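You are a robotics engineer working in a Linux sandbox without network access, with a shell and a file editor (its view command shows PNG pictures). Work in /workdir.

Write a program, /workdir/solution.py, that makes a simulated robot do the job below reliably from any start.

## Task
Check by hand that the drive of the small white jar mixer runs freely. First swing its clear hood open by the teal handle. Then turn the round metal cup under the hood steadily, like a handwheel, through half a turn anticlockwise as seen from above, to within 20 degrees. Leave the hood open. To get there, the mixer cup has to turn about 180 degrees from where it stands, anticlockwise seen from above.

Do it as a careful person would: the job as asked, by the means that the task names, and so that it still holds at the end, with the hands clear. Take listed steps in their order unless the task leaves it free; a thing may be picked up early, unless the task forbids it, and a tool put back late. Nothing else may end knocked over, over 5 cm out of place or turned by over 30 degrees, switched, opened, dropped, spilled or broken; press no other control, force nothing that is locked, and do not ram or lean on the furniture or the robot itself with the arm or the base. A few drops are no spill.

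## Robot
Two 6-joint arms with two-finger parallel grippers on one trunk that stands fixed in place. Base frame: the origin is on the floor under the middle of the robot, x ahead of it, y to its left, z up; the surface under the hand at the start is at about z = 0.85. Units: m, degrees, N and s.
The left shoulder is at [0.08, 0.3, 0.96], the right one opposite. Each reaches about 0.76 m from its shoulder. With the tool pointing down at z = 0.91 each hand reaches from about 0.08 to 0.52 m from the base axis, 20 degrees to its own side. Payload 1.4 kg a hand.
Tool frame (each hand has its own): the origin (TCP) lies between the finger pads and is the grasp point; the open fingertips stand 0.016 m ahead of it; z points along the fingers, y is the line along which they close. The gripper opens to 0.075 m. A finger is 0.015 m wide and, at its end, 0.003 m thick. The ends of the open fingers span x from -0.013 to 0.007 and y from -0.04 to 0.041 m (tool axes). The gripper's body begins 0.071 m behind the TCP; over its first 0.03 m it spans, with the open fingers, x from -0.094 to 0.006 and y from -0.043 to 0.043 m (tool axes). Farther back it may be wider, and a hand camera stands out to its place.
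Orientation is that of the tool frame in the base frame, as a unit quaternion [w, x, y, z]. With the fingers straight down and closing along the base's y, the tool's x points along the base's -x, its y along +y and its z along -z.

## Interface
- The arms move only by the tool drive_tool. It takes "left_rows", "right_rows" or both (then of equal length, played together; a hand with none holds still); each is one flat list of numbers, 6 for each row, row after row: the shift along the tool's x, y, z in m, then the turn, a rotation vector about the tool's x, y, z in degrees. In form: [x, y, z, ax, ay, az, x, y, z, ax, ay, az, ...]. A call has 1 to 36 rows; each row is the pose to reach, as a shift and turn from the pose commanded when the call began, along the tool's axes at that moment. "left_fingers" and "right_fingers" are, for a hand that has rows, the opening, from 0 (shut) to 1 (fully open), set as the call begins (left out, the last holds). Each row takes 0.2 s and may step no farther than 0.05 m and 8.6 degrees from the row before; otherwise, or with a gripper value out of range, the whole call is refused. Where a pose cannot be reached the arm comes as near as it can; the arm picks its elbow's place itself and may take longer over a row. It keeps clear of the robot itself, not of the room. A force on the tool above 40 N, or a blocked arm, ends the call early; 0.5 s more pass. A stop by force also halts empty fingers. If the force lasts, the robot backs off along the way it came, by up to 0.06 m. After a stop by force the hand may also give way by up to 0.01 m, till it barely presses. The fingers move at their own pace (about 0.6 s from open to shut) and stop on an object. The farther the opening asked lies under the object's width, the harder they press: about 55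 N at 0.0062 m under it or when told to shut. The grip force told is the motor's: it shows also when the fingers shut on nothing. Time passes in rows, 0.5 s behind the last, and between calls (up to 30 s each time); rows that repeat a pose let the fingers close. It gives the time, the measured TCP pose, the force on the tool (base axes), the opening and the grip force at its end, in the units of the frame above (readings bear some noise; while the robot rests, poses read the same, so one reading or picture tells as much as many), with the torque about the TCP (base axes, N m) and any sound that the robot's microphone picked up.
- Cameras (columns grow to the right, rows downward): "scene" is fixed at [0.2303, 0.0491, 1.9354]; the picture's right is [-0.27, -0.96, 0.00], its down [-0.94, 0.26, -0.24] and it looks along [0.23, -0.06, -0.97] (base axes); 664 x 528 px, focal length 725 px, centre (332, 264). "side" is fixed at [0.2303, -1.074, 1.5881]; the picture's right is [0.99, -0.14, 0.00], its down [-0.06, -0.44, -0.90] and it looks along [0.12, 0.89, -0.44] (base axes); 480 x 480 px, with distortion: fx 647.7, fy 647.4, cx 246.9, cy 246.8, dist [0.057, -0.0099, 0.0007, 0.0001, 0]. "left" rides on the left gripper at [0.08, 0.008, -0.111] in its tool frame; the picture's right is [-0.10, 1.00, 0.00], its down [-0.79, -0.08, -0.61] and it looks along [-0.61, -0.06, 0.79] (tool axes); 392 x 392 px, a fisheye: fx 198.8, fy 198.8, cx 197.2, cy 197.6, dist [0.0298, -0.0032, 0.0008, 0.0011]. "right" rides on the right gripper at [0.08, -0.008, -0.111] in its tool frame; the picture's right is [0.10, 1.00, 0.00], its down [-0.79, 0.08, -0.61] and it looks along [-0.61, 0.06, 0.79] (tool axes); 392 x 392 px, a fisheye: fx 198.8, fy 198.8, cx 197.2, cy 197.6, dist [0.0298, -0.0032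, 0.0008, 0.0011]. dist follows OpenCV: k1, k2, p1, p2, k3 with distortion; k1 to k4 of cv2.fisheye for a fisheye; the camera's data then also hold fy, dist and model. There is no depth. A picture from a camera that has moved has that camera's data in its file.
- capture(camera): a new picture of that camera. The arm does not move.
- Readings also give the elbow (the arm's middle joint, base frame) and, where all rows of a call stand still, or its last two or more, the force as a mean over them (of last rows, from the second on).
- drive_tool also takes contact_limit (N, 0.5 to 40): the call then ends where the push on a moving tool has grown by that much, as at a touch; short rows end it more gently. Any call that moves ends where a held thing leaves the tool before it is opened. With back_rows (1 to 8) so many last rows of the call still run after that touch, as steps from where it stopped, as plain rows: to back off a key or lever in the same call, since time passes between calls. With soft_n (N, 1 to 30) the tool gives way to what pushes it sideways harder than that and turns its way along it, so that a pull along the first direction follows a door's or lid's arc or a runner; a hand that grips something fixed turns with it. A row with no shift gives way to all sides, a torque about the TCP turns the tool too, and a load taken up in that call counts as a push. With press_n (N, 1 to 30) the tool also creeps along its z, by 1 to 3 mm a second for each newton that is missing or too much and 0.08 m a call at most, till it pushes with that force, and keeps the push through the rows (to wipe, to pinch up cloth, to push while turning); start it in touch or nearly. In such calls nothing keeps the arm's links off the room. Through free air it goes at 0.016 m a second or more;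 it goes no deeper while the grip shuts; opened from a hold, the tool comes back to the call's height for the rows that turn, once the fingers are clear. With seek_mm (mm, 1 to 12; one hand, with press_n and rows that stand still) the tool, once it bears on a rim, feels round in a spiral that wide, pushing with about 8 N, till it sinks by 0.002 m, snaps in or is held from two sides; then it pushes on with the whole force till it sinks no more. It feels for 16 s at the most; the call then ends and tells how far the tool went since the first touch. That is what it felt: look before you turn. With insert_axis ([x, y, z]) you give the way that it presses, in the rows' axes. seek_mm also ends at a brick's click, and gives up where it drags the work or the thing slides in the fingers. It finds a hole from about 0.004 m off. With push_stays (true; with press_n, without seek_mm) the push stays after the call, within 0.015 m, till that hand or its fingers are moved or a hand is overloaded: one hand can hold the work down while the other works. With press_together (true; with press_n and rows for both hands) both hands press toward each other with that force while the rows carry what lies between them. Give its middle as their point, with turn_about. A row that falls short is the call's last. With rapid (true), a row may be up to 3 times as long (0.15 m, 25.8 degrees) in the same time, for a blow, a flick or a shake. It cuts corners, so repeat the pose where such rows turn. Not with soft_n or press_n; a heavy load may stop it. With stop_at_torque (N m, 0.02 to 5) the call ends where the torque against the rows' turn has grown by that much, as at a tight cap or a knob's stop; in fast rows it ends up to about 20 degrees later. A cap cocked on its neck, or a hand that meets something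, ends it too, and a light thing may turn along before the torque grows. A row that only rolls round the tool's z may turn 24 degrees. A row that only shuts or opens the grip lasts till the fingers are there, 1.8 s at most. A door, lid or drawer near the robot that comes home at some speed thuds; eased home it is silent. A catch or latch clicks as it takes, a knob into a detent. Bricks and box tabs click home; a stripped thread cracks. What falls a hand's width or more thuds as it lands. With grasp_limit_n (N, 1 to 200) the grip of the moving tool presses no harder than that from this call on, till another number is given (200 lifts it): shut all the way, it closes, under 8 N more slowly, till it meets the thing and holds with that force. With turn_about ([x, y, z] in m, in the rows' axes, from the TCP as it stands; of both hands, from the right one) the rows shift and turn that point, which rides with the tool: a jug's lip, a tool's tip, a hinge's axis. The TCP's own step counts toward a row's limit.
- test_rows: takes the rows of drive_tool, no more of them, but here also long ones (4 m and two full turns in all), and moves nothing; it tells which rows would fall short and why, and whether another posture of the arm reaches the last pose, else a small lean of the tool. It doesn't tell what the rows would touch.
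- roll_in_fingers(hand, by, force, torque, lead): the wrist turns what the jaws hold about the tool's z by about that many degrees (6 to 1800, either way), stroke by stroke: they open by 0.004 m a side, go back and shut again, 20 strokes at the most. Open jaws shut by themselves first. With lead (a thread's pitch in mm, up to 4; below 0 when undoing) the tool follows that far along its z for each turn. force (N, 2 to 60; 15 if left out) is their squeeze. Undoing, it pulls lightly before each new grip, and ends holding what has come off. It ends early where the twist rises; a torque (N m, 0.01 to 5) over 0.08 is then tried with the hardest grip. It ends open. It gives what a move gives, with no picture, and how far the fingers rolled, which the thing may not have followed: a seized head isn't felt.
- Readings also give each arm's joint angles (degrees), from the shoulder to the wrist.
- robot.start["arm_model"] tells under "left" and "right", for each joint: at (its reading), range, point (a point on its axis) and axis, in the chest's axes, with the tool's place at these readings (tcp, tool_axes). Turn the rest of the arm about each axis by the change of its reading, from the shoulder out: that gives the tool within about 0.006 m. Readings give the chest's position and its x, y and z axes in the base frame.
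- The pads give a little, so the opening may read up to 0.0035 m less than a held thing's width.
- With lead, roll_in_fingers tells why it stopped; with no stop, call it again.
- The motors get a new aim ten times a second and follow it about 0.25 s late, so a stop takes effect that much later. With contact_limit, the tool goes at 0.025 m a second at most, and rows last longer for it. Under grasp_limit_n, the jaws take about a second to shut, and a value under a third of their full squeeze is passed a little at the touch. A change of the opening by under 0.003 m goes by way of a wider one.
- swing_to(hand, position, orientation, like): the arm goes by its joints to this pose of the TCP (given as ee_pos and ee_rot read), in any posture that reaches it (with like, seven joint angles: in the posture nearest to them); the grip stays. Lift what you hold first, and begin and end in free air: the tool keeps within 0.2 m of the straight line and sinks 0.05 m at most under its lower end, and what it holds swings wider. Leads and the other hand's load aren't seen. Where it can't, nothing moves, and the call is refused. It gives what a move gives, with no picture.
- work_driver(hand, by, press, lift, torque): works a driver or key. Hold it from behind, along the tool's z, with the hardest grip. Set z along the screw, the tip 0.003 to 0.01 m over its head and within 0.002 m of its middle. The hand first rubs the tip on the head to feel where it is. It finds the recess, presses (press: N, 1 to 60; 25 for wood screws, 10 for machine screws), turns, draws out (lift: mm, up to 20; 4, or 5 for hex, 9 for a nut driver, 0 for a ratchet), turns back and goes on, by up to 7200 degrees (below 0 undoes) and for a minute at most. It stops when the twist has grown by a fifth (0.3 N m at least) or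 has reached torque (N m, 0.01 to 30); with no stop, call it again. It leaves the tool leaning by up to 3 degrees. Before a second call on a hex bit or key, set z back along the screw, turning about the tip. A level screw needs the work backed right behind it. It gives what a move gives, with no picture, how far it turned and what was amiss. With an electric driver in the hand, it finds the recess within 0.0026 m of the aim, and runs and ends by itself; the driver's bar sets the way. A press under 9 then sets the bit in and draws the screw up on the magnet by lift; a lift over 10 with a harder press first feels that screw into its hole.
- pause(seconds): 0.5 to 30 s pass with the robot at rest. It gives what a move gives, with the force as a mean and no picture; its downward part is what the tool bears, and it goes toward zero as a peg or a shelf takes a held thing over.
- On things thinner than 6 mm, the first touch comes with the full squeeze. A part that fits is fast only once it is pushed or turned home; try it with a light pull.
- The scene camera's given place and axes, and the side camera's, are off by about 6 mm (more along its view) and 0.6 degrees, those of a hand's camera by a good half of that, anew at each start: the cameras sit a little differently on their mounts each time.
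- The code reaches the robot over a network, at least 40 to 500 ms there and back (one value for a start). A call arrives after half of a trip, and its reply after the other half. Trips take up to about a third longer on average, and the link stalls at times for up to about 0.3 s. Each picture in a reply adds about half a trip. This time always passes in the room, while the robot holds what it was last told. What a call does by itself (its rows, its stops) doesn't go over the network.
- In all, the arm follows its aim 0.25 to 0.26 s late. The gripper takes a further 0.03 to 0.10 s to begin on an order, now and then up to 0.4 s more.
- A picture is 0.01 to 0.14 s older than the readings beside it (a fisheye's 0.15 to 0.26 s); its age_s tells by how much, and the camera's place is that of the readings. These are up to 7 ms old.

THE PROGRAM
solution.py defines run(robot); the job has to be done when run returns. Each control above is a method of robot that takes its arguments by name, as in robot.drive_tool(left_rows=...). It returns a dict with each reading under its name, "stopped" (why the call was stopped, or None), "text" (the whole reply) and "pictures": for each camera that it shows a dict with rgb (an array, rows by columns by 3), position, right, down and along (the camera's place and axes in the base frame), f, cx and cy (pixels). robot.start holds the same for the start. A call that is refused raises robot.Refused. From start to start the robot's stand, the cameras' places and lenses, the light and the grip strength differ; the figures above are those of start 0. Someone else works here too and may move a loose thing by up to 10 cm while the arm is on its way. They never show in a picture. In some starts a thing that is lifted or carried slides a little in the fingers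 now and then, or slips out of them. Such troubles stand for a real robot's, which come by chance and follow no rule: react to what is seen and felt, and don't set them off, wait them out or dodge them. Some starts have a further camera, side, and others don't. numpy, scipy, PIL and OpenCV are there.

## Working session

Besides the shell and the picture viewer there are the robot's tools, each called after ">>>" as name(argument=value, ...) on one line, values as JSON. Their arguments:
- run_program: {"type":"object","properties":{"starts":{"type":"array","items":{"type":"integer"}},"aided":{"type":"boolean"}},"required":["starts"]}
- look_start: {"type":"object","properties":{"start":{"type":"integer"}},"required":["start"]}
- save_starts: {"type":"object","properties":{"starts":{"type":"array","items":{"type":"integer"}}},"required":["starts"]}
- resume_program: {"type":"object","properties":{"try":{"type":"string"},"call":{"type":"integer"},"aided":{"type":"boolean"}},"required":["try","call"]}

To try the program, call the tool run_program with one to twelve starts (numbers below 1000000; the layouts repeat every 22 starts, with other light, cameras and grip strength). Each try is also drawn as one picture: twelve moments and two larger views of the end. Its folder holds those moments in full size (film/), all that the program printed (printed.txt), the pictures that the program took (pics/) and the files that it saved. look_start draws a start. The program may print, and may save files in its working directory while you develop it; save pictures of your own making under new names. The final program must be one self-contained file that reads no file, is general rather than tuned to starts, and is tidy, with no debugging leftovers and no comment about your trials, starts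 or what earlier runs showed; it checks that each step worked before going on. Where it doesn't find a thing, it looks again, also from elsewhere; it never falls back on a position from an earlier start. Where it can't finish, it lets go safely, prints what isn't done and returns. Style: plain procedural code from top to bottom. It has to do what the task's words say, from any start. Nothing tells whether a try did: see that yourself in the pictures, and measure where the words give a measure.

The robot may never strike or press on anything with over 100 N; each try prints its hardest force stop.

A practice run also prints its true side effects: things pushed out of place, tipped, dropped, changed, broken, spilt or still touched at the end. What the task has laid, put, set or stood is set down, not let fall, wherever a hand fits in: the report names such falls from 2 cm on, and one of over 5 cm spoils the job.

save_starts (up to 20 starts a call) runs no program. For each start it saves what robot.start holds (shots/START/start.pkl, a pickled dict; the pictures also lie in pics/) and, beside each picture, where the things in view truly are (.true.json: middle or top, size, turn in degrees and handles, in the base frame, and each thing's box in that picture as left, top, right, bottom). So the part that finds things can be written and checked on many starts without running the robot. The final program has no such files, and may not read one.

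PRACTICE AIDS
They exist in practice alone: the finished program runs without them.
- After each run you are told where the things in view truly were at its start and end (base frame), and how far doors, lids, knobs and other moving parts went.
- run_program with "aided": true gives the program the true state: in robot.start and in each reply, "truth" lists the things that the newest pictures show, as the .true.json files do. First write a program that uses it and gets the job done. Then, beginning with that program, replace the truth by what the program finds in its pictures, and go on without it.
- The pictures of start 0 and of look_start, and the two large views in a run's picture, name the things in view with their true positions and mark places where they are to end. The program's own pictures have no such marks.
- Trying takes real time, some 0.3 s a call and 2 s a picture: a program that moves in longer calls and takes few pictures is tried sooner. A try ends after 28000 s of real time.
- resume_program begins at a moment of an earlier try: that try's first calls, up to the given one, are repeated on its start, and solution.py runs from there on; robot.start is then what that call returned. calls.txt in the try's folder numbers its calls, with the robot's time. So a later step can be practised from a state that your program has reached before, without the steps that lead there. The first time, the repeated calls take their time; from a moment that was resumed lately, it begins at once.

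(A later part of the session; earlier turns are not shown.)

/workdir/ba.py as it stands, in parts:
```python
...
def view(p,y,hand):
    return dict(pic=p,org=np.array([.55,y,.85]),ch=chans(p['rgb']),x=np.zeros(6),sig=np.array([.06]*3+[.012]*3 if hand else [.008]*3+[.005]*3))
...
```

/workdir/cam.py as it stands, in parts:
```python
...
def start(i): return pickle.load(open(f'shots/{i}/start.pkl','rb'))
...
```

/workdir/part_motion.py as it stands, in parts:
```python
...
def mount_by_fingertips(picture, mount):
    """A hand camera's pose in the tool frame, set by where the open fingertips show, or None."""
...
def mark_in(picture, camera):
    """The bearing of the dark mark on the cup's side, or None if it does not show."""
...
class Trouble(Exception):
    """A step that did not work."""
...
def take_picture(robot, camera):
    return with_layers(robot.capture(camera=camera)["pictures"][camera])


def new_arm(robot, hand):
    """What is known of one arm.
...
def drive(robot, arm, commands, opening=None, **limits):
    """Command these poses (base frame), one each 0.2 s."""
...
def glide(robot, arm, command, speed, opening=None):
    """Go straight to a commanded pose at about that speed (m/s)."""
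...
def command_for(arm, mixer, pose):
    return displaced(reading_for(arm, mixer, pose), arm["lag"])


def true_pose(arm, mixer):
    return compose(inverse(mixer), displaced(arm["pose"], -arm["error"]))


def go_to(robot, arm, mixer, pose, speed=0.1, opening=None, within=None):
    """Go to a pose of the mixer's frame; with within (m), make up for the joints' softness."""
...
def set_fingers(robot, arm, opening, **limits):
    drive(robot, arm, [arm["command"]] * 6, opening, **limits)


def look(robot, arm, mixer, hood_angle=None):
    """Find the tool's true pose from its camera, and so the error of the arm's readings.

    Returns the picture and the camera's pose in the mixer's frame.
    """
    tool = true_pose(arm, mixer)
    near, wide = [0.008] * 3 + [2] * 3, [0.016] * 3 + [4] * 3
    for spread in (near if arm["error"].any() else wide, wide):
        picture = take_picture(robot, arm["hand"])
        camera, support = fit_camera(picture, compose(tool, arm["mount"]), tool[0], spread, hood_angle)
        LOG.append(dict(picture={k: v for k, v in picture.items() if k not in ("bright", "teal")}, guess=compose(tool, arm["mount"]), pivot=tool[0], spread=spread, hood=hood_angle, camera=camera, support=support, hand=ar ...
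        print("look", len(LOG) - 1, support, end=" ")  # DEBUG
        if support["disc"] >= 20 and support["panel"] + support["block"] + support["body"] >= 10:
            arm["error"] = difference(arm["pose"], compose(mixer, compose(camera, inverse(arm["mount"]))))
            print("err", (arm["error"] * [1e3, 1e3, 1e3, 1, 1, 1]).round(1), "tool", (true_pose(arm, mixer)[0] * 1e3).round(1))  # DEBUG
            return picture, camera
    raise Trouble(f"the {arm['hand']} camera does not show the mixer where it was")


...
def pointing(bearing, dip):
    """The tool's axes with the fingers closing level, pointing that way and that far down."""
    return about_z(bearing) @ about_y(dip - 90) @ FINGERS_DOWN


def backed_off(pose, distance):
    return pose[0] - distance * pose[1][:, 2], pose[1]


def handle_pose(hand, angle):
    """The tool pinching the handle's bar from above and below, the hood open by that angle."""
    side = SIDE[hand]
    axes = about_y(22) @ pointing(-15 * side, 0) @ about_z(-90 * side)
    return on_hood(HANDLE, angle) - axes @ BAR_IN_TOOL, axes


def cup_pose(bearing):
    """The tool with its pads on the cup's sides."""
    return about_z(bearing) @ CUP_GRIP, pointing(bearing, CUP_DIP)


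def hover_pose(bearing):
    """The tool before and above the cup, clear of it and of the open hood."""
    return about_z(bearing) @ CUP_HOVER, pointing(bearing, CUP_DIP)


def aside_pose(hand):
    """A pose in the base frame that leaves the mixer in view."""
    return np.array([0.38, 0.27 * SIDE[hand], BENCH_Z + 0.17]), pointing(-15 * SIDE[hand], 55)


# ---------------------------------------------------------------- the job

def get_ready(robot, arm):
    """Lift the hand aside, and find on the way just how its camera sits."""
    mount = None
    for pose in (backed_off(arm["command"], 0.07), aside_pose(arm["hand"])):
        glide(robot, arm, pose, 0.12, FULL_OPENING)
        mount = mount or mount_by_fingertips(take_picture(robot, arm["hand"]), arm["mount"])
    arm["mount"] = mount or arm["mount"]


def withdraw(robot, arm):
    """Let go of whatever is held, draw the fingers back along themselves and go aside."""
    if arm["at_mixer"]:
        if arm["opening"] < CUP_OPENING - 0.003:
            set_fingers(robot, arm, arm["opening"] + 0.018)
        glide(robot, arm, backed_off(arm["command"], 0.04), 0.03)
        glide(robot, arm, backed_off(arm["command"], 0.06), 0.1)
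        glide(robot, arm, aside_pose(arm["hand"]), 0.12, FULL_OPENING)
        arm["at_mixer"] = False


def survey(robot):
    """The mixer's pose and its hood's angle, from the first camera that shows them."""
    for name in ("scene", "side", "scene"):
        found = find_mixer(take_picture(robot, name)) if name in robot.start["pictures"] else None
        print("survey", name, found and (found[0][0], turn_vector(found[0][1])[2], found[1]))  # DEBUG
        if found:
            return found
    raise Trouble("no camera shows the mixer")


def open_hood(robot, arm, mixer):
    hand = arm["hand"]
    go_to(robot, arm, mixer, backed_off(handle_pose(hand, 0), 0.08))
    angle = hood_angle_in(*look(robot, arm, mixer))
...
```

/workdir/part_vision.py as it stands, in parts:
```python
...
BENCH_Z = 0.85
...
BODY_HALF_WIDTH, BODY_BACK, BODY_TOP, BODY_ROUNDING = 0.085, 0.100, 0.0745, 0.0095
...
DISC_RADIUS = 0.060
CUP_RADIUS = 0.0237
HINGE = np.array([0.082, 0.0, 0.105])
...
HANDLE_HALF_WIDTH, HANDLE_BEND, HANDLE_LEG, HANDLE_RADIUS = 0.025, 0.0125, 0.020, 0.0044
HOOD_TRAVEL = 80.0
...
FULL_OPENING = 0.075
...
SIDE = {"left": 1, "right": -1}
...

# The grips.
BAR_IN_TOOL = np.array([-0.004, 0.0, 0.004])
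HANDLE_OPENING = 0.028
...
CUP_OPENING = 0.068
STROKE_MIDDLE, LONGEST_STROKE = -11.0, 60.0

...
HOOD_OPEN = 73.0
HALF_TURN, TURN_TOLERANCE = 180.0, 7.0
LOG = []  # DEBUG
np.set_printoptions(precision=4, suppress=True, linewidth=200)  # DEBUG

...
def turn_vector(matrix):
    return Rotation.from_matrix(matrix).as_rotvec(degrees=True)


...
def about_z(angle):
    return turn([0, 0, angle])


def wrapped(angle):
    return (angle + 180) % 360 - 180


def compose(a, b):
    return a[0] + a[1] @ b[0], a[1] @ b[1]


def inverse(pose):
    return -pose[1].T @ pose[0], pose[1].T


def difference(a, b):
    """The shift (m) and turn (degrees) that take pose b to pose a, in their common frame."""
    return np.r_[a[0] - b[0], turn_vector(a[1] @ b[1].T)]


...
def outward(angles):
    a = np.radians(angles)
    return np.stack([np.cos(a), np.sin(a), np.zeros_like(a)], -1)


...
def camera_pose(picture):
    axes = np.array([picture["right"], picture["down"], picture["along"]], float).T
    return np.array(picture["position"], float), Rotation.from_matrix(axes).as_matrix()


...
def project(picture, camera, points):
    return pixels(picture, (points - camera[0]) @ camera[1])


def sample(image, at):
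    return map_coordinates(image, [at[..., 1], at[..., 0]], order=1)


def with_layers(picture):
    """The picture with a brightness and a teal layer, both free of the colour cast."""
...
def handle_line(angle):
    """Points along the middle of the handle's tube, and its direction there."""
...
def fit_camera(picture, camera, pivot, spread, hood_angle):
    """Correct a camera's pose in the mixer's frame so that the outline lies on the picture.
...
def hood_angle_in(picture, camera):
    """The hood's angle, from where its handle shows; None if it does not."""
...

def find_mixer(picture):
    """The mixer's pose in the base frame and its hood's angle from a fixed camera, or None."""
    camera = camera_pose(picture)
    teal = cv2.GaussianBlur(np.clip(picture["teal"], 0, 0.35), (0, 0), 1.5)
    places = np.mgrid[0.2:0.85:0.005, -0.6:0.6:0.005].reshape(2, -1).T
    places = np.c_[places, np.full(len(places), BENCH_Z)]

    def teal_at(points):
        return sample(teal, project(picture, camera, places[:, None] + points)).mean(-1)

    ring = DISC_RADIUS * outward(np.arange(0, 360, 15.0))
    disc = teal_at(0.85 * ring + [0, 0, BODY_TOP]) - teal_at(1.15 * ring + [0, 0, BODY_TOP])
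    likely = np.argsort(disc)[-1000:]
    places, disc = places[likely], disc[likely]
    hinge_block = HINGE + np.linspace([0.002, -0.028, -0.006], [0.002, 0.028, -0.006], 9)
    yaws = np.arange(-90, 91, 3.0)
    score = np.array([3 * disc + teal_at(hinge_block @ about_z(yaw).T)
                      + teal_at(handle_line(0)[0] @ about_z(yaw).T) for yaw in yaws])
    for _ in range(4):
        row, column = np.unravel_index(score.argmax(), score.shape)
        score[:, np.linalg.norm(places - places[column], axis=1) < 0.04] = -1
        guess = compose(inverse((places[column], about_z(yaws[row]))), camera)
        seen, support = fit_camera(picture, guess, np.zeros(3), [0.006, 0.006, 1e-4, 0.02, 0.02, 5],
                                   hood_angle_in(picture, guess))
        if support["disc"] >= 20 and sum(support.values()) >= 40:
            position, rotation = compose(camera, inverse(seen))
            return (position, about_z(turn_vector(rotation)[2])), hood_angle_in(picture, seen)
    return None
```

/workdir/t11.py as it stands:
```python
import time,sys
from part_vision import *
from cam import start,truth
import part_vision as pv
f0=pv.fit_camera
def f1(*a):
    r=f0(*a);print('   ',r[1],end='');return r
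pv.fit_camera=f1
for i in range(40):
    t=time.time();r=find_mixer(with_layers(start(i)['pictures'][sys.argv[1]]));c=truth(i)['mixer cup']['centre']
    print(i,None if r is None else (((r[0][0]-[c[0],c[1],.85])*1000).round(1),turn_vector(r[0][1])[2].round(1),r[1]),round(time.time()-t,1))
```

View /workdir/v/show.png

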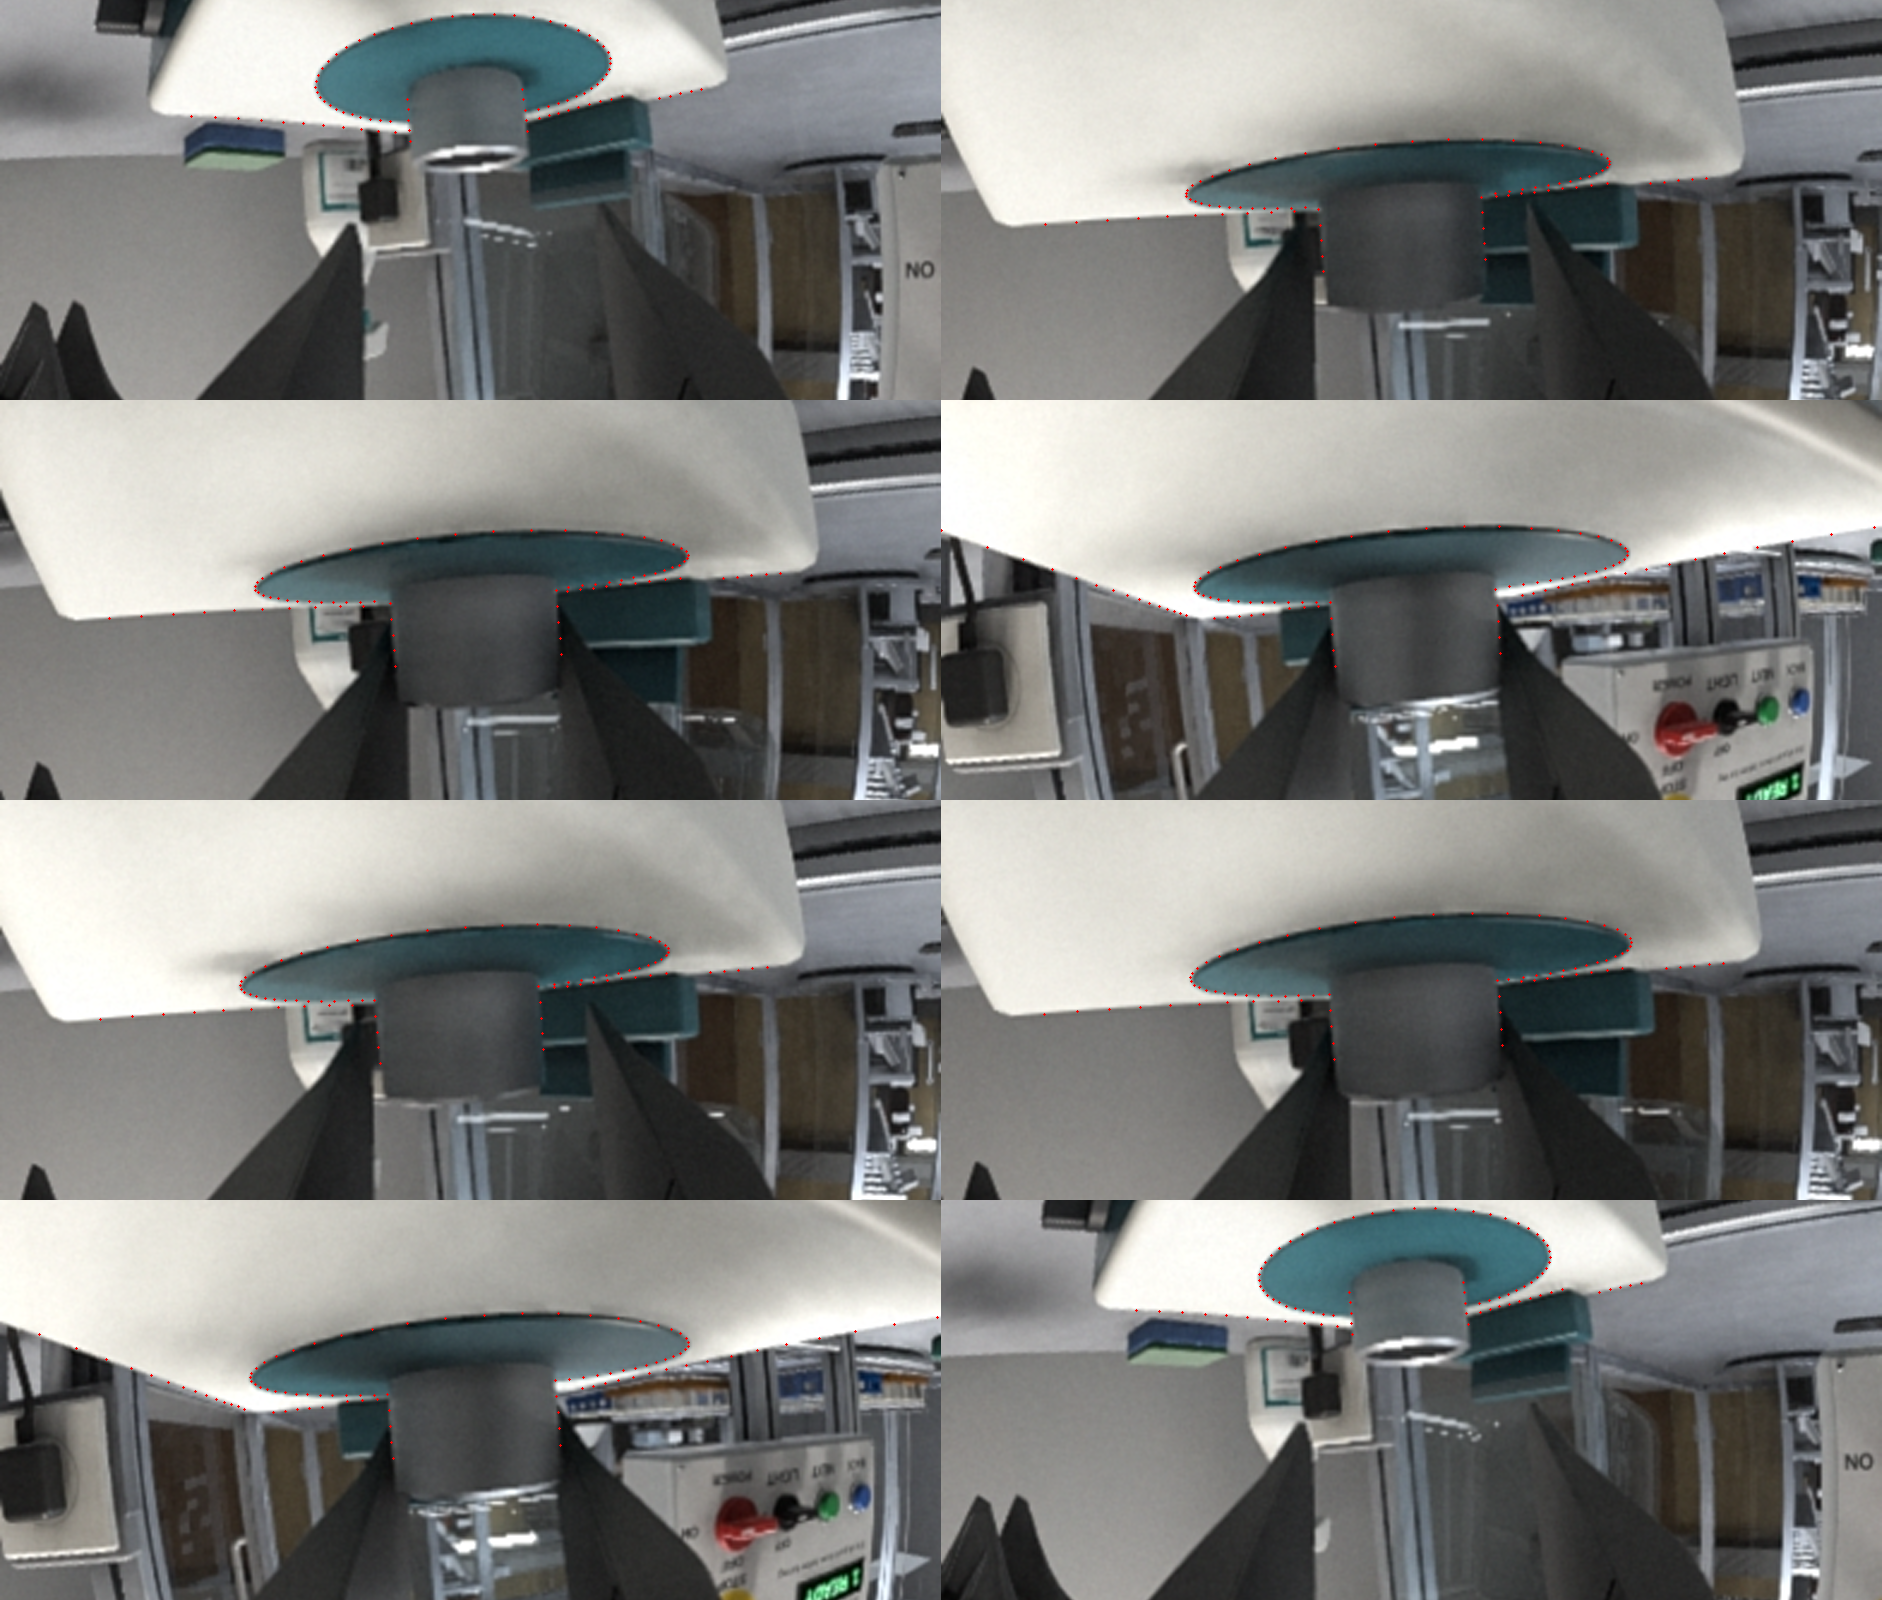

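```bash
cd /workdir; python - <<'E'
from cam import *
st=start(2)
for j in st['arm_model']['left']['joints'] if 'joints' in st['arm_model']['left'] else [st['arm_model']['left']]: print(j)
for i in range(0,40,3): print(i,start(i)['pictures']['scene']['position'],start(i)['pictures']['side']['position'],start(i)['chest position'])
E
python t11.py side | awk -F'}' '{print $NF}' | head -40
```

```text
{'at': [-0.04, 26.23, 0.0, 92.1, 62.48, 90.32, -0.26], 'range': [[-148.0, 173.0], [-88.0, 118.0], [0.0, 0.0], [2.0, 175.0], [-88.0, 88.0], [2.0, 178.0], [-118.0, 118.0]], 'point': [[0.06, 0.3, -0.0409], [0.08, 0.3, 0.0], [0.08, 0.3, 0.0], [0.1967, 0.3001, 0.2368], [0.4408, 0.3002, 0.1733], [0.4793, 0.3003, 0.0988], [0.4393, 0.3004, 0.0641]], 'axis': [[0.0, 0.0, -1.0], [-0.0006, 1.0, 0.0], [0.0, 0.0, 0.0], [-0.0006, 1.0, 0.0], [-0.0006, 1.0, 0.0], [0.9999, 0.0006, -0.0142], [0.0142, -0.0056, 0.9999]], 'slides': [False, False, False, False, False, False, False], 'tcp': [0.3934, 0.3013, -0.0663], 'tool_axes': [[-0.9999, 0.0039, 0.0143], [0.004, 1.0, 0.0055], [-0.0142, 0.0056, -0.9999]]}
0 [0.2303 0.0491 1.9354] [ 0.2303 -1.074   1.5881] [-0.0002, -0.0, 0.9598]
3 [ 0.2156 -0.0679  1.9315] [0.6773 0.7238 1.41  ] [0.0001, 0.0001, 0.9599]
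6 [0.3341 0.0516 1.9507] [ 0.5105 -0.7762  1.3896] [0.0001, 0.0, 0.96]
9 [ 0.3404 -0.0596  1.9495] [0.7639 0.6947 1.3659] [0.0001, 0.0001, 0.9601]
12 [0.2821 0.0334 1.9467] [ 0.4354 -0.7861  1.3848] [-0.0, -0.0, 0.9599]
15 [0.3062 0.0793 1.945 ] [ 0.8797 -0.5972  1.4149] [0.0001, 0.0002, 0.9599]
18 [0.2745 0.1122 1.9386] [ 0.6757 -0.7105  1.4394] [0.0, 0.0, 0.96]
21 [ 0.2786 -0.1448  1.9328] [ 0.6231 -0.7628  1.342 ] [0.0001, -0.0002, 0.96]
24 [0.3146 0.0984 1.9433] [-0.0021 -0.588   2.071 ] [0.0001, -0.0001, 0.9602]
27 [0.4475 0.2587 1.909 ] [ 0.6746 -0.7396  1.368 ] [0.0001, 0.0001, 0.96]
30 [ 0.2813 -0.0811  1.9433] [ 0.7288 -0.7182  1.363 ] [0.0001, -0.0, 0.9599]
33 [ 0.2776 -0.0918  1.941 ] [0.5867 0.7491 1.4151] [-0.0, -0.0001, 0.9599]
36 [0.3598 0.3103 1.8906] [ 0.3092 -0.766   1.422 ] [0.0001, 0.0001, 0.96]
39 [ 0.3395 -0.0486  1.9508] [ 0.6703 -0.7507  1.3286] [-0.0, -0.0001, 0.9602]
0 None 1.3
1 (array([-10.1,   7.3,  -0. ]), np.float64(-60.8), None) 0.6
2 (array([-11.8,   3.6,   0. ]), np.float64(-2.4), -1.0) 0.6
3 (array([-3.1, -3.6, -0. ]), np.float64(-0.0), -1.0) 0.7
4 (array([-0.7, -3.3, -0. ]), np.float64(84.1), None) 0.7
5 (array([-4. ,  4.7,  0. ]), np.float64(-1.4), -1.0) 0.6
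6 (array([ 3.7, 11.4,  0. ]), np.float64(-0.1), -0.5) 1.1
7 (array([-17. ,   8.2,   0. ]), np.float64(-2.4), -1.0) 0.6
8 (array([  5.6, -10.3,   0. ]), np.float64(-0.3), -0.5) 0.7
9 (array([ -3.9, -12.2,   0. ]), np.float64(0.7), 0.0) 0.9
10 (array([-6. , -2.9, -0. ]), np.float64(0.4), None) 0.7
11 None 1.5
12 (array([-3.9,  5.9,  0. ]), np.float64(1.4), 56.5) 1.5
13 None 1.1
14 (array([-1.6, -2.7,  0. ]), np.float64(-0.8), -1.0) 0.9
15 (array([-6.2,  2.5, -0. ]), np.float64(-62.8), None) 0.6
16 (array([  7.5, -18.3,   0. ]), np.float64(-5.2), -1.5) 0.7
17 None 1.3
18 (array([-0. , -1.8,  0. ]), np.float64(0.4), -1.0) 0.7
19 None 1.2
20 None 1.2
21 (array([-3.7, 12.8,  0. ]), np.float64(-1.6), -0.5) 0.9
22 None 1.5
23 (array([ 0.4, -5. , -0. ]), np.float64(-1.2), -1.5) 1.2
24 (array([-0.3, -0.3, -0. ]), np.float64(-0.2), -0.5) 0.9
25 (array([-1.2,  1.2,  0. ]), np.float64(-3.5), -1.0) 0.8
26 (array([-3.3,  3.1, -0. ]), np.float64(0.2), None) 0.8
27 (array([ 2.1, 18.1,  0. ]), np.float64(-3.2), -1.0) 1.2
28 (array([-1.1, 16.1,  0. ]), np.float64(-0.5), -1.0) 0.8
29 None 1.3
30 (array([ 6.2,  2.2, -0. ]), np.float64(0.1), -0.5) 0.7
31 None 1.1
32 (array([-5.3, -0.4,  0. ]), np.float64(-1.7), -1.0) 0.7
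33 (array([-3.7, -2.6,  0. ]), np.float64(0.6), -0.5) 0.8
34 (array([11.8,  0.8, -0. ]), np.float64(-0.7), -1.0) 0.6
35 (array([-0.7, 13.3,  0. ]), np.float64(-0.8), 78.5) 0.9
36 None 1.4
37 (array([2.6, 7.1, 0. ]), np.float64(-0.1), -1.0) 1.2
38 (array([ -8.9, -21.2,   0. ]), np.float64(-0.7), -0.5) 0.7
39 (array([ 3.6, -0.4,  0. ]), np.float64(-2.3), -1.0) 1.0
```

```bash
cd /workdir; python - <<'E'
s=open('part_vision.py').read()
a=s.index('def find_mixer(picture):')
s=s[:a]+'''def find_mixer(picture, spread):
    """The mixer's pose in the base frame and its hood's angle, or None if it does not show.

    spread is the doubt in the camera's pose, as for fit_camera.
    """
    camera = camera_pose(picture)
    teal = cv2.GaussianBlur(np.clip(picture["teal"], 0, 0.35), (0, 0), 1.5)
    places = np.mgrid[0.2:0.85:0.005, -0.6:0.6:0.005].reshape(2, -1).T
    places = np.c_[places, np.full(len(places), BENCH_Z)]

    def teal_at(points):
        return sample(teal, project(picture, camera, places[:, None] + points)).mean(-1)

    ring = DISC_RADIUS * outward(np.arange(0, 360, 15.0))
    disc = teal_at(0.85 * ring + [0, 0, BODY_TOP]) - teal_at(1.15 * ring + [0, 0, BODY_TOP])
    likely = np.argsort(disc)[-1000:]
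    places, disc = places[likely], disc[likely]
    hinge_block = HINGE + np.linspace([0.002, -0.028, -0.006], [0.002, 0.028, -0.006], 9)
    yaws = np.arange(-45, 46, 3.0)
    score = np.array([3 * disc + teal_at(hinge_block @ about_z(yaw).T)
                      + teal_at(handle_line(0)[0] @ about_z(yaw).T) for yaw in yaws])
    for _ in range(5):
        row, column = np.unravel_index(score.argmax(), score.shape)
        score[:, np.linalg.norm(places - places[column], axis=1) < 0.03] = -1
        guess = compose(inverse((places[column], about_z(yaws[row]))), camera)
        seen, support = fit_camera(picture, guess, np.zeros(3), spread, hood_angle_in(picture, guess))
        if support["disc"] >= 20 and sum(support.values()) >= support["disc"] + 15:
            rotation = about_z(turn_vector(camera[1] @ seen[1].T)[2])
            x, y, _ = camera[0] - rotation @ seen[0]
            return (np.array([x, y, BENCH_Z]), rotation), hood_angle_in(picture, seen)
    return None
'''
s=s.replace('''# The grips.''','''# The doubt in a camera's pose before a picture sets it right: shift (m) and turn (degrees).
FIXED_DOUBT = [0.006, 0.006, 1e-4, 0.02, 0.02, 5]
HAND_DOUBT = [0.016, 0.016, 0.016, 4, 4, 4]
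KNOWN_HAND_DOUBT = [0.008, 0.008, 0.008, 2, 2, 2]

# The grips.''')
s=s.replace("STROKE_MIDDLE, LONGEST_STROKE = -11.0, 60.0","STROKE_MIDDLE, LONG_STROKE, SHORT_STROKE = -11.0, 60.0, 40.0")
open('part_vision.py','w').write(s)

s=open('part_motion.py').read()
s=s.replace('''    near, wide = [0.008] * 3 + [2] * 3, [0.016] * 3 + [4] * 3
    for spread in (near if arm["error"].any() else wide, wide):''','''    for spread in (KNOWN_HAND_DOUBT if arm["error"].any() else HAND_DOUBT, HAND_DOUBT):''')
a=s.index('def aside_pose(hand):')
s=s[:a]+'''def aside_pose(hand):
    """A pose in the base frame that leaves the mixer in view."""
    return np.array([0.38, 0.27 * SIDE[hand], BENCH_Z + 0.17]), pointing(-15 * SIDE[hand], 55)


def lookout_pose(hand):
    """A pose in the base frame from which the hand's camera overlooks the bench."""
    return np.array([0.37, 0.18 * SIDE[hand], BENCH_Z + 0.28]), pointing(-35 * SIDE[hand], 45)


# ---------------------------------------------------------------- the job

def get_ready(robot, arm):
    """Lift the hand aside, and find on the way just how its camera sits."""
    mount = None
    for pose in (backed_off(arm["command"], 0.07), aside_pose(arm["hand"])):
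        glide(robot, arm, pose, 0.12, FULL_OPENING)
        mount = mount or mount_by_fingertips(take_picture(robot, arm["hand"]), arm["mount"])
    arm["mount"] = mount or arm["mount"]


def withdraw(robot, arm):
    """Let go of whatever is held, draw the fingers back along themselves and go aside."""
    if arm["at_mixer"]:
        if arm["opening"] < CUP_OPENING - 0.003:
            set_fingers(robot, arm, arm["opening"] + 0.018)
        glide(robot, arm, backed_off(arm["command"], 0.04), 0.03)
        position, axes = backed_off(arm["command"], 0.04)
        arm["at_mixer"] = False
        glide(robot, arm, (position - [0.03, 0, 0], axes), 0.1)
    if np.linalg.norm(arm["command"][0] - aside_pose(arm["hand"])[0]) > 0.001:
        glide(robot, arm, aside_pose(arm["hand"]), 0.12, FULL_OPENING)


def survey(robot, arms):
    """The mixer's pose and its hood's angle, from the first camera that shows the mixer."""
    for name in ("scene", "side", "left", "right"):
        found = None
        if name in SKIP:  # DEBUG
            continue  # DEBUG
        if name in arms:
            glide(robot, arms[name], lookout_pose(name), 0.12)
            found = find_mixer(take_picture(robot, name), HAND_DOUBT)
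            withdraw(robot, arms[name])
        elif name in robot.start["pictures"]:
            found = find_mixer(take_picture(robot, name), FIXED_DOUBT)
        print("survey", name, found and (found[0][0], turn_vector(found[0][1])[2], found[1]))  # DEBUG
        if found:
            return found
    raise Trouble("no camera shows the mixer")


def open_hood(robot, arm, mixer):
    """Pinch the handle and carry it along its arc till the hood stands open."""
    hand = arm["hand"]
    go_to(robot, arm, mixer, backed_off(handle_pose(hand, 0), 0.09))
    angle = hood_angle_in(*look(robot, arm, mixer))
    print("hood", angle)  # DEBUG
    if angle is None:
        raise Trouble("the hood's handle does not show")
    angle = 0.0 if angle < 3 else min(angle, HOOD_TRAVEL - 2)
    grip = handle_pose(hand, angle)
    for distance, opening in ((0.045, FULL_OPENING), (0.02, HANDLE_OPENING)):
        go_to(robot, arm, mixer, backed_off(grip, distance), 0.05, opening, within=0.003)
        if angle < 30:
            look(robot, arm, mixer, angle)
    go_to(robot, arm, mixer, grip, 0.025, within=0.002)
    set_fingers(robot, arm, 0, grasp_limit_n=12)
    robot.capture(camera=hand)  # DEBUG
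    swing = np.linspace(angle, HOOD_TRAVEL, int((HOOD_TRAVEL - angle) / 2) + 1)[1:]
    for first in range(0, len(swing), 10):
        check_grip(arm, 2 * HANDLE_RADIUS, "handle")
        drive(robot, arm, [command_for(arm, mixer, handle_pose(hand, a)) for a in swing[first:first + 10]])
    check_grip(arm, 2 * HANDLE_RADIUS, "handle")
    robot.capture(camera=hand)  # DEBUG
    withdraw(robot, arm)


def check_grip(arm, width, name):
    if abs(arm["opening"] - width) > 0.006:
        raise Trouble(f"the fingers do not hold the {name}")


def check_hood(job, angle, least):
    if angle is not None and angle < least:
        job["hood open"] = False
        raise Trouble(f"the hood stands at only {angle:.0f} degrees")


def sight_mark(robot, arms, mixer):
    """The bearing of the cup's mark, sought with each of these hands from its own side."""
    for arm in arms:
        for bearing in (-45, -20):
            go_to(robot, arm, mixer, backed_off(hover_pose(bearing * SIDE[arm["hand"]]), 0.05))
            mark = mark_in(*look(robot, arm, mixer))
            if mark is not None:
                break
        withdraw(robot, arm)
        if mark is not None:
            return mark
    return None


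def turn_stroke(robot, arm, mixer, job, angle):
    """Grip the cup, turn it evenly by that angle and let go; count the turn in the job."""
    middle = STROKE_MIDDLE * SIDE[arm["hand"]]
    first, last = middle - angle / 2, middle + angle / 2
    go_to(robot, arm, mixer, hover_pose(last), 0.08, within=0.005)
    look(robot, arm, mixer)
    last_error = arm["error"]
    go_to(robot, arm, mixer, hover_pose(first), 0.08, within=0.005)
    look(robot, arm, mixer)
    go_to(robot, arm, mixer, backed_off(cup_pose(first), 0.025), 0.04, CUP_OPENING, within=0.003)
    look(robot, arm, mixer)
    first_error = arm["error"]
    go_to(robot, arm, mixer, cup_pose(first), 0.025, within=0.002)
    robot.capture(camera=arm["hand"])  # DEBUG
    set_fingers(robot, arm, 0, grasp_limit_n=30)
    check_grip(arm, 2 * CUP_RADIUS, "cup")
    before = true_pose(arm, mixer)
    commands = []
    for share in np.linspace(0, 1, int(abs(angle) / 3) + 2)[1:]:
        arm["error"] = first_error + share * (last_error - first_error)
        commands.append(command_for(arm, mixer, cup_pose(first + share * angle)))
    try:
        drive(robot, arm, commands + commands[-1:])
    finally:
        job["turned"] += difference(true_pose(arm, mixer), before)[5]
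    print("turned", job["turned"])  # DEBUG
    robot.capture(camera=arm["hand"])  # DEBUG
    check_grip(arm, 2 * CUP_RADIUS, "cup")
    set_fingers(robot, arm, CUP_OPENING)
    go_to(robot, arm, mixer, backed_off(cup_pose(last), 0.02), 0.04)


def turn_cup(robot, arms, arm, mixer, job, stroke):
    """Turn the cup the rest of the way in strokes, then measure the turn by its mark."""
    if job["turned"] == 0:
        job["mark"] = sight_mark(robot, [arms["right"], arms["left"]], mixer)
    if abs(HALF_TURN - job["turned"]) > TURN_TOLERANCE:
        go_to(robot, arm, mixer, backed_off(hover_pose(0), 0.08))
        check_hood(job, hood_angle_in(*look(robot, arm, mixer)), HOOD_OPEN - 15)
        print("hood by hand", hood_angle_in(with_layers(LOG[-1]["picture"]), LOG[-1]["camera"]))  # DEBUG
        for left in range(int(np.ceil(abs(HALF_TURN - job["turned"]) / stroke)), 0, -1):
            turn_stroke(robot, arm, mixer, job, min((HALF_TURN - job["turned"]) / left, stroke + 2))
        withdraw(robot, arm)
    if job["mark"] is not None:
        mark = sight_mark(robot, [arms["left"], arms["right"]], mixer)
        if mark is None:
            print("The cup's mark does not show; its turn is known from the wrist alone.")
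        else:
            job["turned"] += wrapped(mark - job["mark"] - job["turned"])
    print("turned by mark", job["turned"])  # DEBUG
    if abs(HALF_TURN - job["turned"]) > TURN_TOLERANCE:
        raise Trouble(f"the cup has turned by {job['turned']:.0f} degrees")
    job["cup turned"] = True


def do_job(robot, arms, job, stroke):
    """Do the steps that are still to do, and check each."""
    mixer, _ = survey(robot, arms)
    arm = arms["left" if mixer[0][1] > -0.01 else "right"]
    if not job["hood open"]:
        open_hood(robot, arm, mixer)
        job["hood open"] = True
        check_hood(job, survey(robot, arms)[1], HOOD_OPEN)
    if not job["cup turned"]:
        turn_cup(robot, arms, arm, mixer, job, stroke)
        check_hood(job, survey(robot, arms)[1], HOOD_OPEN)


def attempt(robot, step, *arguments):
    """Run a step and tell whether it worked; print why if it did not."""
    try:
        step(robot, *arguments)
        return True
    except (Trouble, robot.Refused) as trouble:
        print(f"Trouble: {trouble}.")
        return False


def run(robot):
    import sys; stdout, sys.stdout = sys.stdout, open("dbg.txt", "w", buffering=1)  # DEBUG
    arms = {hand: new_arm(robot, hand) for hand in SIDE}
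    job = {"hood open": False, "cup turned": False, "turned": 0.0, "mark": None}
    for arm in arms.values():
        attempt(robot, get_ready, arm)
    for stroke in (LONG_STROKE, SHORT_STROKE, SHORT_STROKE, SHORT_STROKE):
        if attempt(robot, do_job, arms, job, stroke):
            break
        for arm in arms.values():
            attempt(robot, withdraw, arm) or attempt(robot, withdraw, arm)
    sys.stdout = stdout  # DEBUG
    print("".join(line for line in open("dbg.txt") if line.startswith(("Trouble", "The"))), end="")  # DEBUG
    print("The hood is open." if job["hood open"] else "Not done: the hood is not open.")
    print(f"{'The' if job['cup turned'] else 'Not done: the'} cup has turned by "
          f"{job['turned']:.0f} of {HALF_TURN:.0f} degrees.")
    pickle.dump(LOG, open("log.pkl", "wb"))  # DEBUG
'''
open('part_motion.py','w').write(s)
s=open('part_vision.py').read()
s=s.replace("LOG = []  # DEBUG","LOG = []  # DEBUG\nSKIP = ()  # DEBUG")
open('part_vision.py','w').write(s)
s=open('t11.py').read()
s=s.replace("[sys.argv[1]]))","[sys.argv[1]]),FIXED_DOUBT)")
open('t11.py','w').write(s)
E
cat part_vision.py part_motion.py > solution.py; python -c "import solution"; python t11.py side | awk -F'}' '{print $NF}' | sed 's/array//;s/np.float64//' | paste - - ;python t11.py scene | awk -F'}' '{print $NF}' | sed 's/array//;s/np.float64//' | paste - -
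```

```text
0 None 1.6	1 None 1.3
2 (([-11.8,   3.6,   0. ]), (-2.4), -1.0) 0.6	3 (([-3.1, -3.6,  0. ]), (-0.0), -1.0) 0.5
4 (([-0.5, -3.1,  0. ]), (0.6), -1.0) 0.5	5 (([-4. ,  4.7,  0. ]), (-1.4), -1.0) 0.5
6 (([ 3.7, 11.4,  0. ]), (-0.1), -0.5) 0.6	7 (([-17. ,   8.2,   0. ]), (-2.4), -1.0) 0.6
8 (([  5.6, -10.3,   0. ]), (-0.3), -0.5) 0.7	9 (([ -3.9, -12.2,   0. ]), (0.7), 0.0) 0.6
10 (([-6. , -2.9,  0. ]), (0.4), None) 0.6	11 (([ -4.2, -17.5,   0. ]), (1.1), 0.0) 0.7
12 (([-3.9,  5.9,  0. ]), (1.4), 56.5) 1.1	13 None 1.9
14 (([-1.6, -2.7,  0. ]), (-0.8), -1.0) 0.9	15 (([-6.7,  2.5,  0. ]), (-2.5), -1.0) 0.6
16 (([  7.5, -18.3,   0. ]), (-5.2), -1.5) 0.5	17 None 1.4
18 (([-0. , -1.8,  0. ]), (0.4), -1.0) 0.7	19 (([ 2.3, -0.6,  0. ]), (-1.9), -1.0) 0.7
20 None 1.3	21 (([-3.7, 12.8,  0. ]), (-1.6), -0.5) 0.7
22 None 1.4	23 (([ 0.4, -5. ,  0. ]), (-1.2), -1.5) 0.6
24 (([-0.3, -0.3,  0. ]), (-0.2), -0.5) 1.3	25 (([-1.1,  1.2,  0. ]), (-3.5), -1.0) 0.6
26 (([-3.3,  3.1,  0. ]), (0.2), None) 0.5	27 (([ 2.2, 18.1,  0. ]), (-3.2), -1.0) 0.5
28 (([-1.1, 16.1,  0. ]), (-0.5), -1.0) 0.5	29 None 1.1
30 (([6.2, 2.2, 0. ]), (0.1), -0.5) 0.5	31 None 1.1
32 (([-5.3, -0.4,  0. ]), (-1.7), -1.0) 0.5	33 (([-3.7, -2.6,  0. ]), (0.6), -0.5) 0.5
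34 (([11.8,  0.8,  0. ]), (-0.7), -1.0) 0.5	35 (([-0.7, 13.3,  0. ]), (-0.8), 78.5) 0.7
36 None 2.0	37 (([2.6, 7.1, 0. ]), (-0.1), -1.0) 0.8
38 (([ -8.9, -21.2,   0. ]), (-0.7), -0.5) 0.6	39 (([ 3.6, -0.4,  0. ]), (-2.3), -1.0) 0.5
0 (([9.7, 2.3, 0. ]), (0.1), -3.5) 0.5	1 (([-0.3, -0.1,  0. ]), (-1.6), 0.0) 0.5
2 (([-13.6, -11.5,   0. ]), (-1.0), 0.0) 0.4	3 (([ 5.5, -2.8,  0. ]), (-0.2), -1.5) 0.6
4 (([7.9, 0.1, 0. ]), (0.1), -2.0) 0.6	5 (([-0.7, 17.5,  0. ]), (-0.2), -1.0) 0.5
6 (([-2.5, -5.2,  0. ]), (0.1), -2.0) 0.6	7 (([21.5,  9.4,  0. ]), (0.8), -4.0) 0.6
8 (([24.9, -5.3,  0. ]), (0.1), -4.0) 0.4	9 (([-3.1, -5.1,  0. ]), (0.0), -2.0) 0.4
10 (([ 1.8, -1.1,  0. ]), (0.2), -2.0) 0.5	11 (([12.3, -1. ,  0. ]), (-0.3), -2.5) 0.6
12 (([ -2.4, -12.3,   0. ]), (0.6), -1.0) 0.7	13 (([20.3,  0.9,  0. ]), (0.5), -4.0) 0.7
14 (([ 5.8, 10.9,  0. ]), (-0.3), -2.0) 0.6	15 (([ 5.1, -2.9,  0. ]), (0.1), -2.5) 0.6
16 (([-12.9,  13.2,   0. ]), (1.0), -1.5) 0.6	17 (([5.7, 9.5, 0. ]), (0.2), -2.5) 0.6
18 (([ 1.7, -4.8,  0. ]), (-0.0), -2.5) 0.5	19 (([ 1. , -5.6,  0. ]), (-0.1), -2.5) 0.5
20 (([ 2., 14.,  0.]), (0.5), -1.5) 0.6	21 (([3.6, 0.9, 0. ]), (-0.2), -2.0) 0.6
22 (([-1. , 15.3,  0. ]), (0.8), -3.5) 0.6	23 (([-6.4,  1.5,  0. ]), (1.6), -4.0) 0.5
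24 (([3.4, 1.9, 0. ]), (0.2), -3.0) 0.6	25 (([ -2.7, -12.7,   0. ]), (-0.2), -1.0) 0.6
26 (([-13.1,  -4.4,   0. ]), (-0.5), -1.0) 0.5	27 (([-15.5,  -5.6,   0. ]), (1.0), -3.5) 0.5
28 (([17.2, 13.3,  0. ]), (0.6), -4.0) 0.5	29 (([15.7,  4.3,  0. ]), (-0.0), -4.0) 0.4
30 (([17.3,  6.3,  0. ]), (0.7), -2.0) 0.4	31 (([-6.4,  3. ,  0. ]), (2.9), 1.0) 0.4
32 (([ 0.7, -2.6,  0. ]), (-0.4), -2.5) 0.4	33 (([4.6, 2.9, 0. ]), (0.6), -3.0) 0.5
34 (([14. ,  1.1,  0. ]), (0.4), -2.5) 0.4	35 (([ 1.1, -2.2,  0. ]), (0.6), -4.0) 0.4
36 (([0.9, 8.2, 0. ]), (0.6), -2.5) 0.4	37 (([3.8, 9.8, 0. ]), (0.6), -1.5) 0.4
38 (([4.5, 4.2, 0. ]), (0.5), -1.0) 0.4	39 (([-8.9, -9.1,  0. ]), (-0.6), 0.0) 0.4
```

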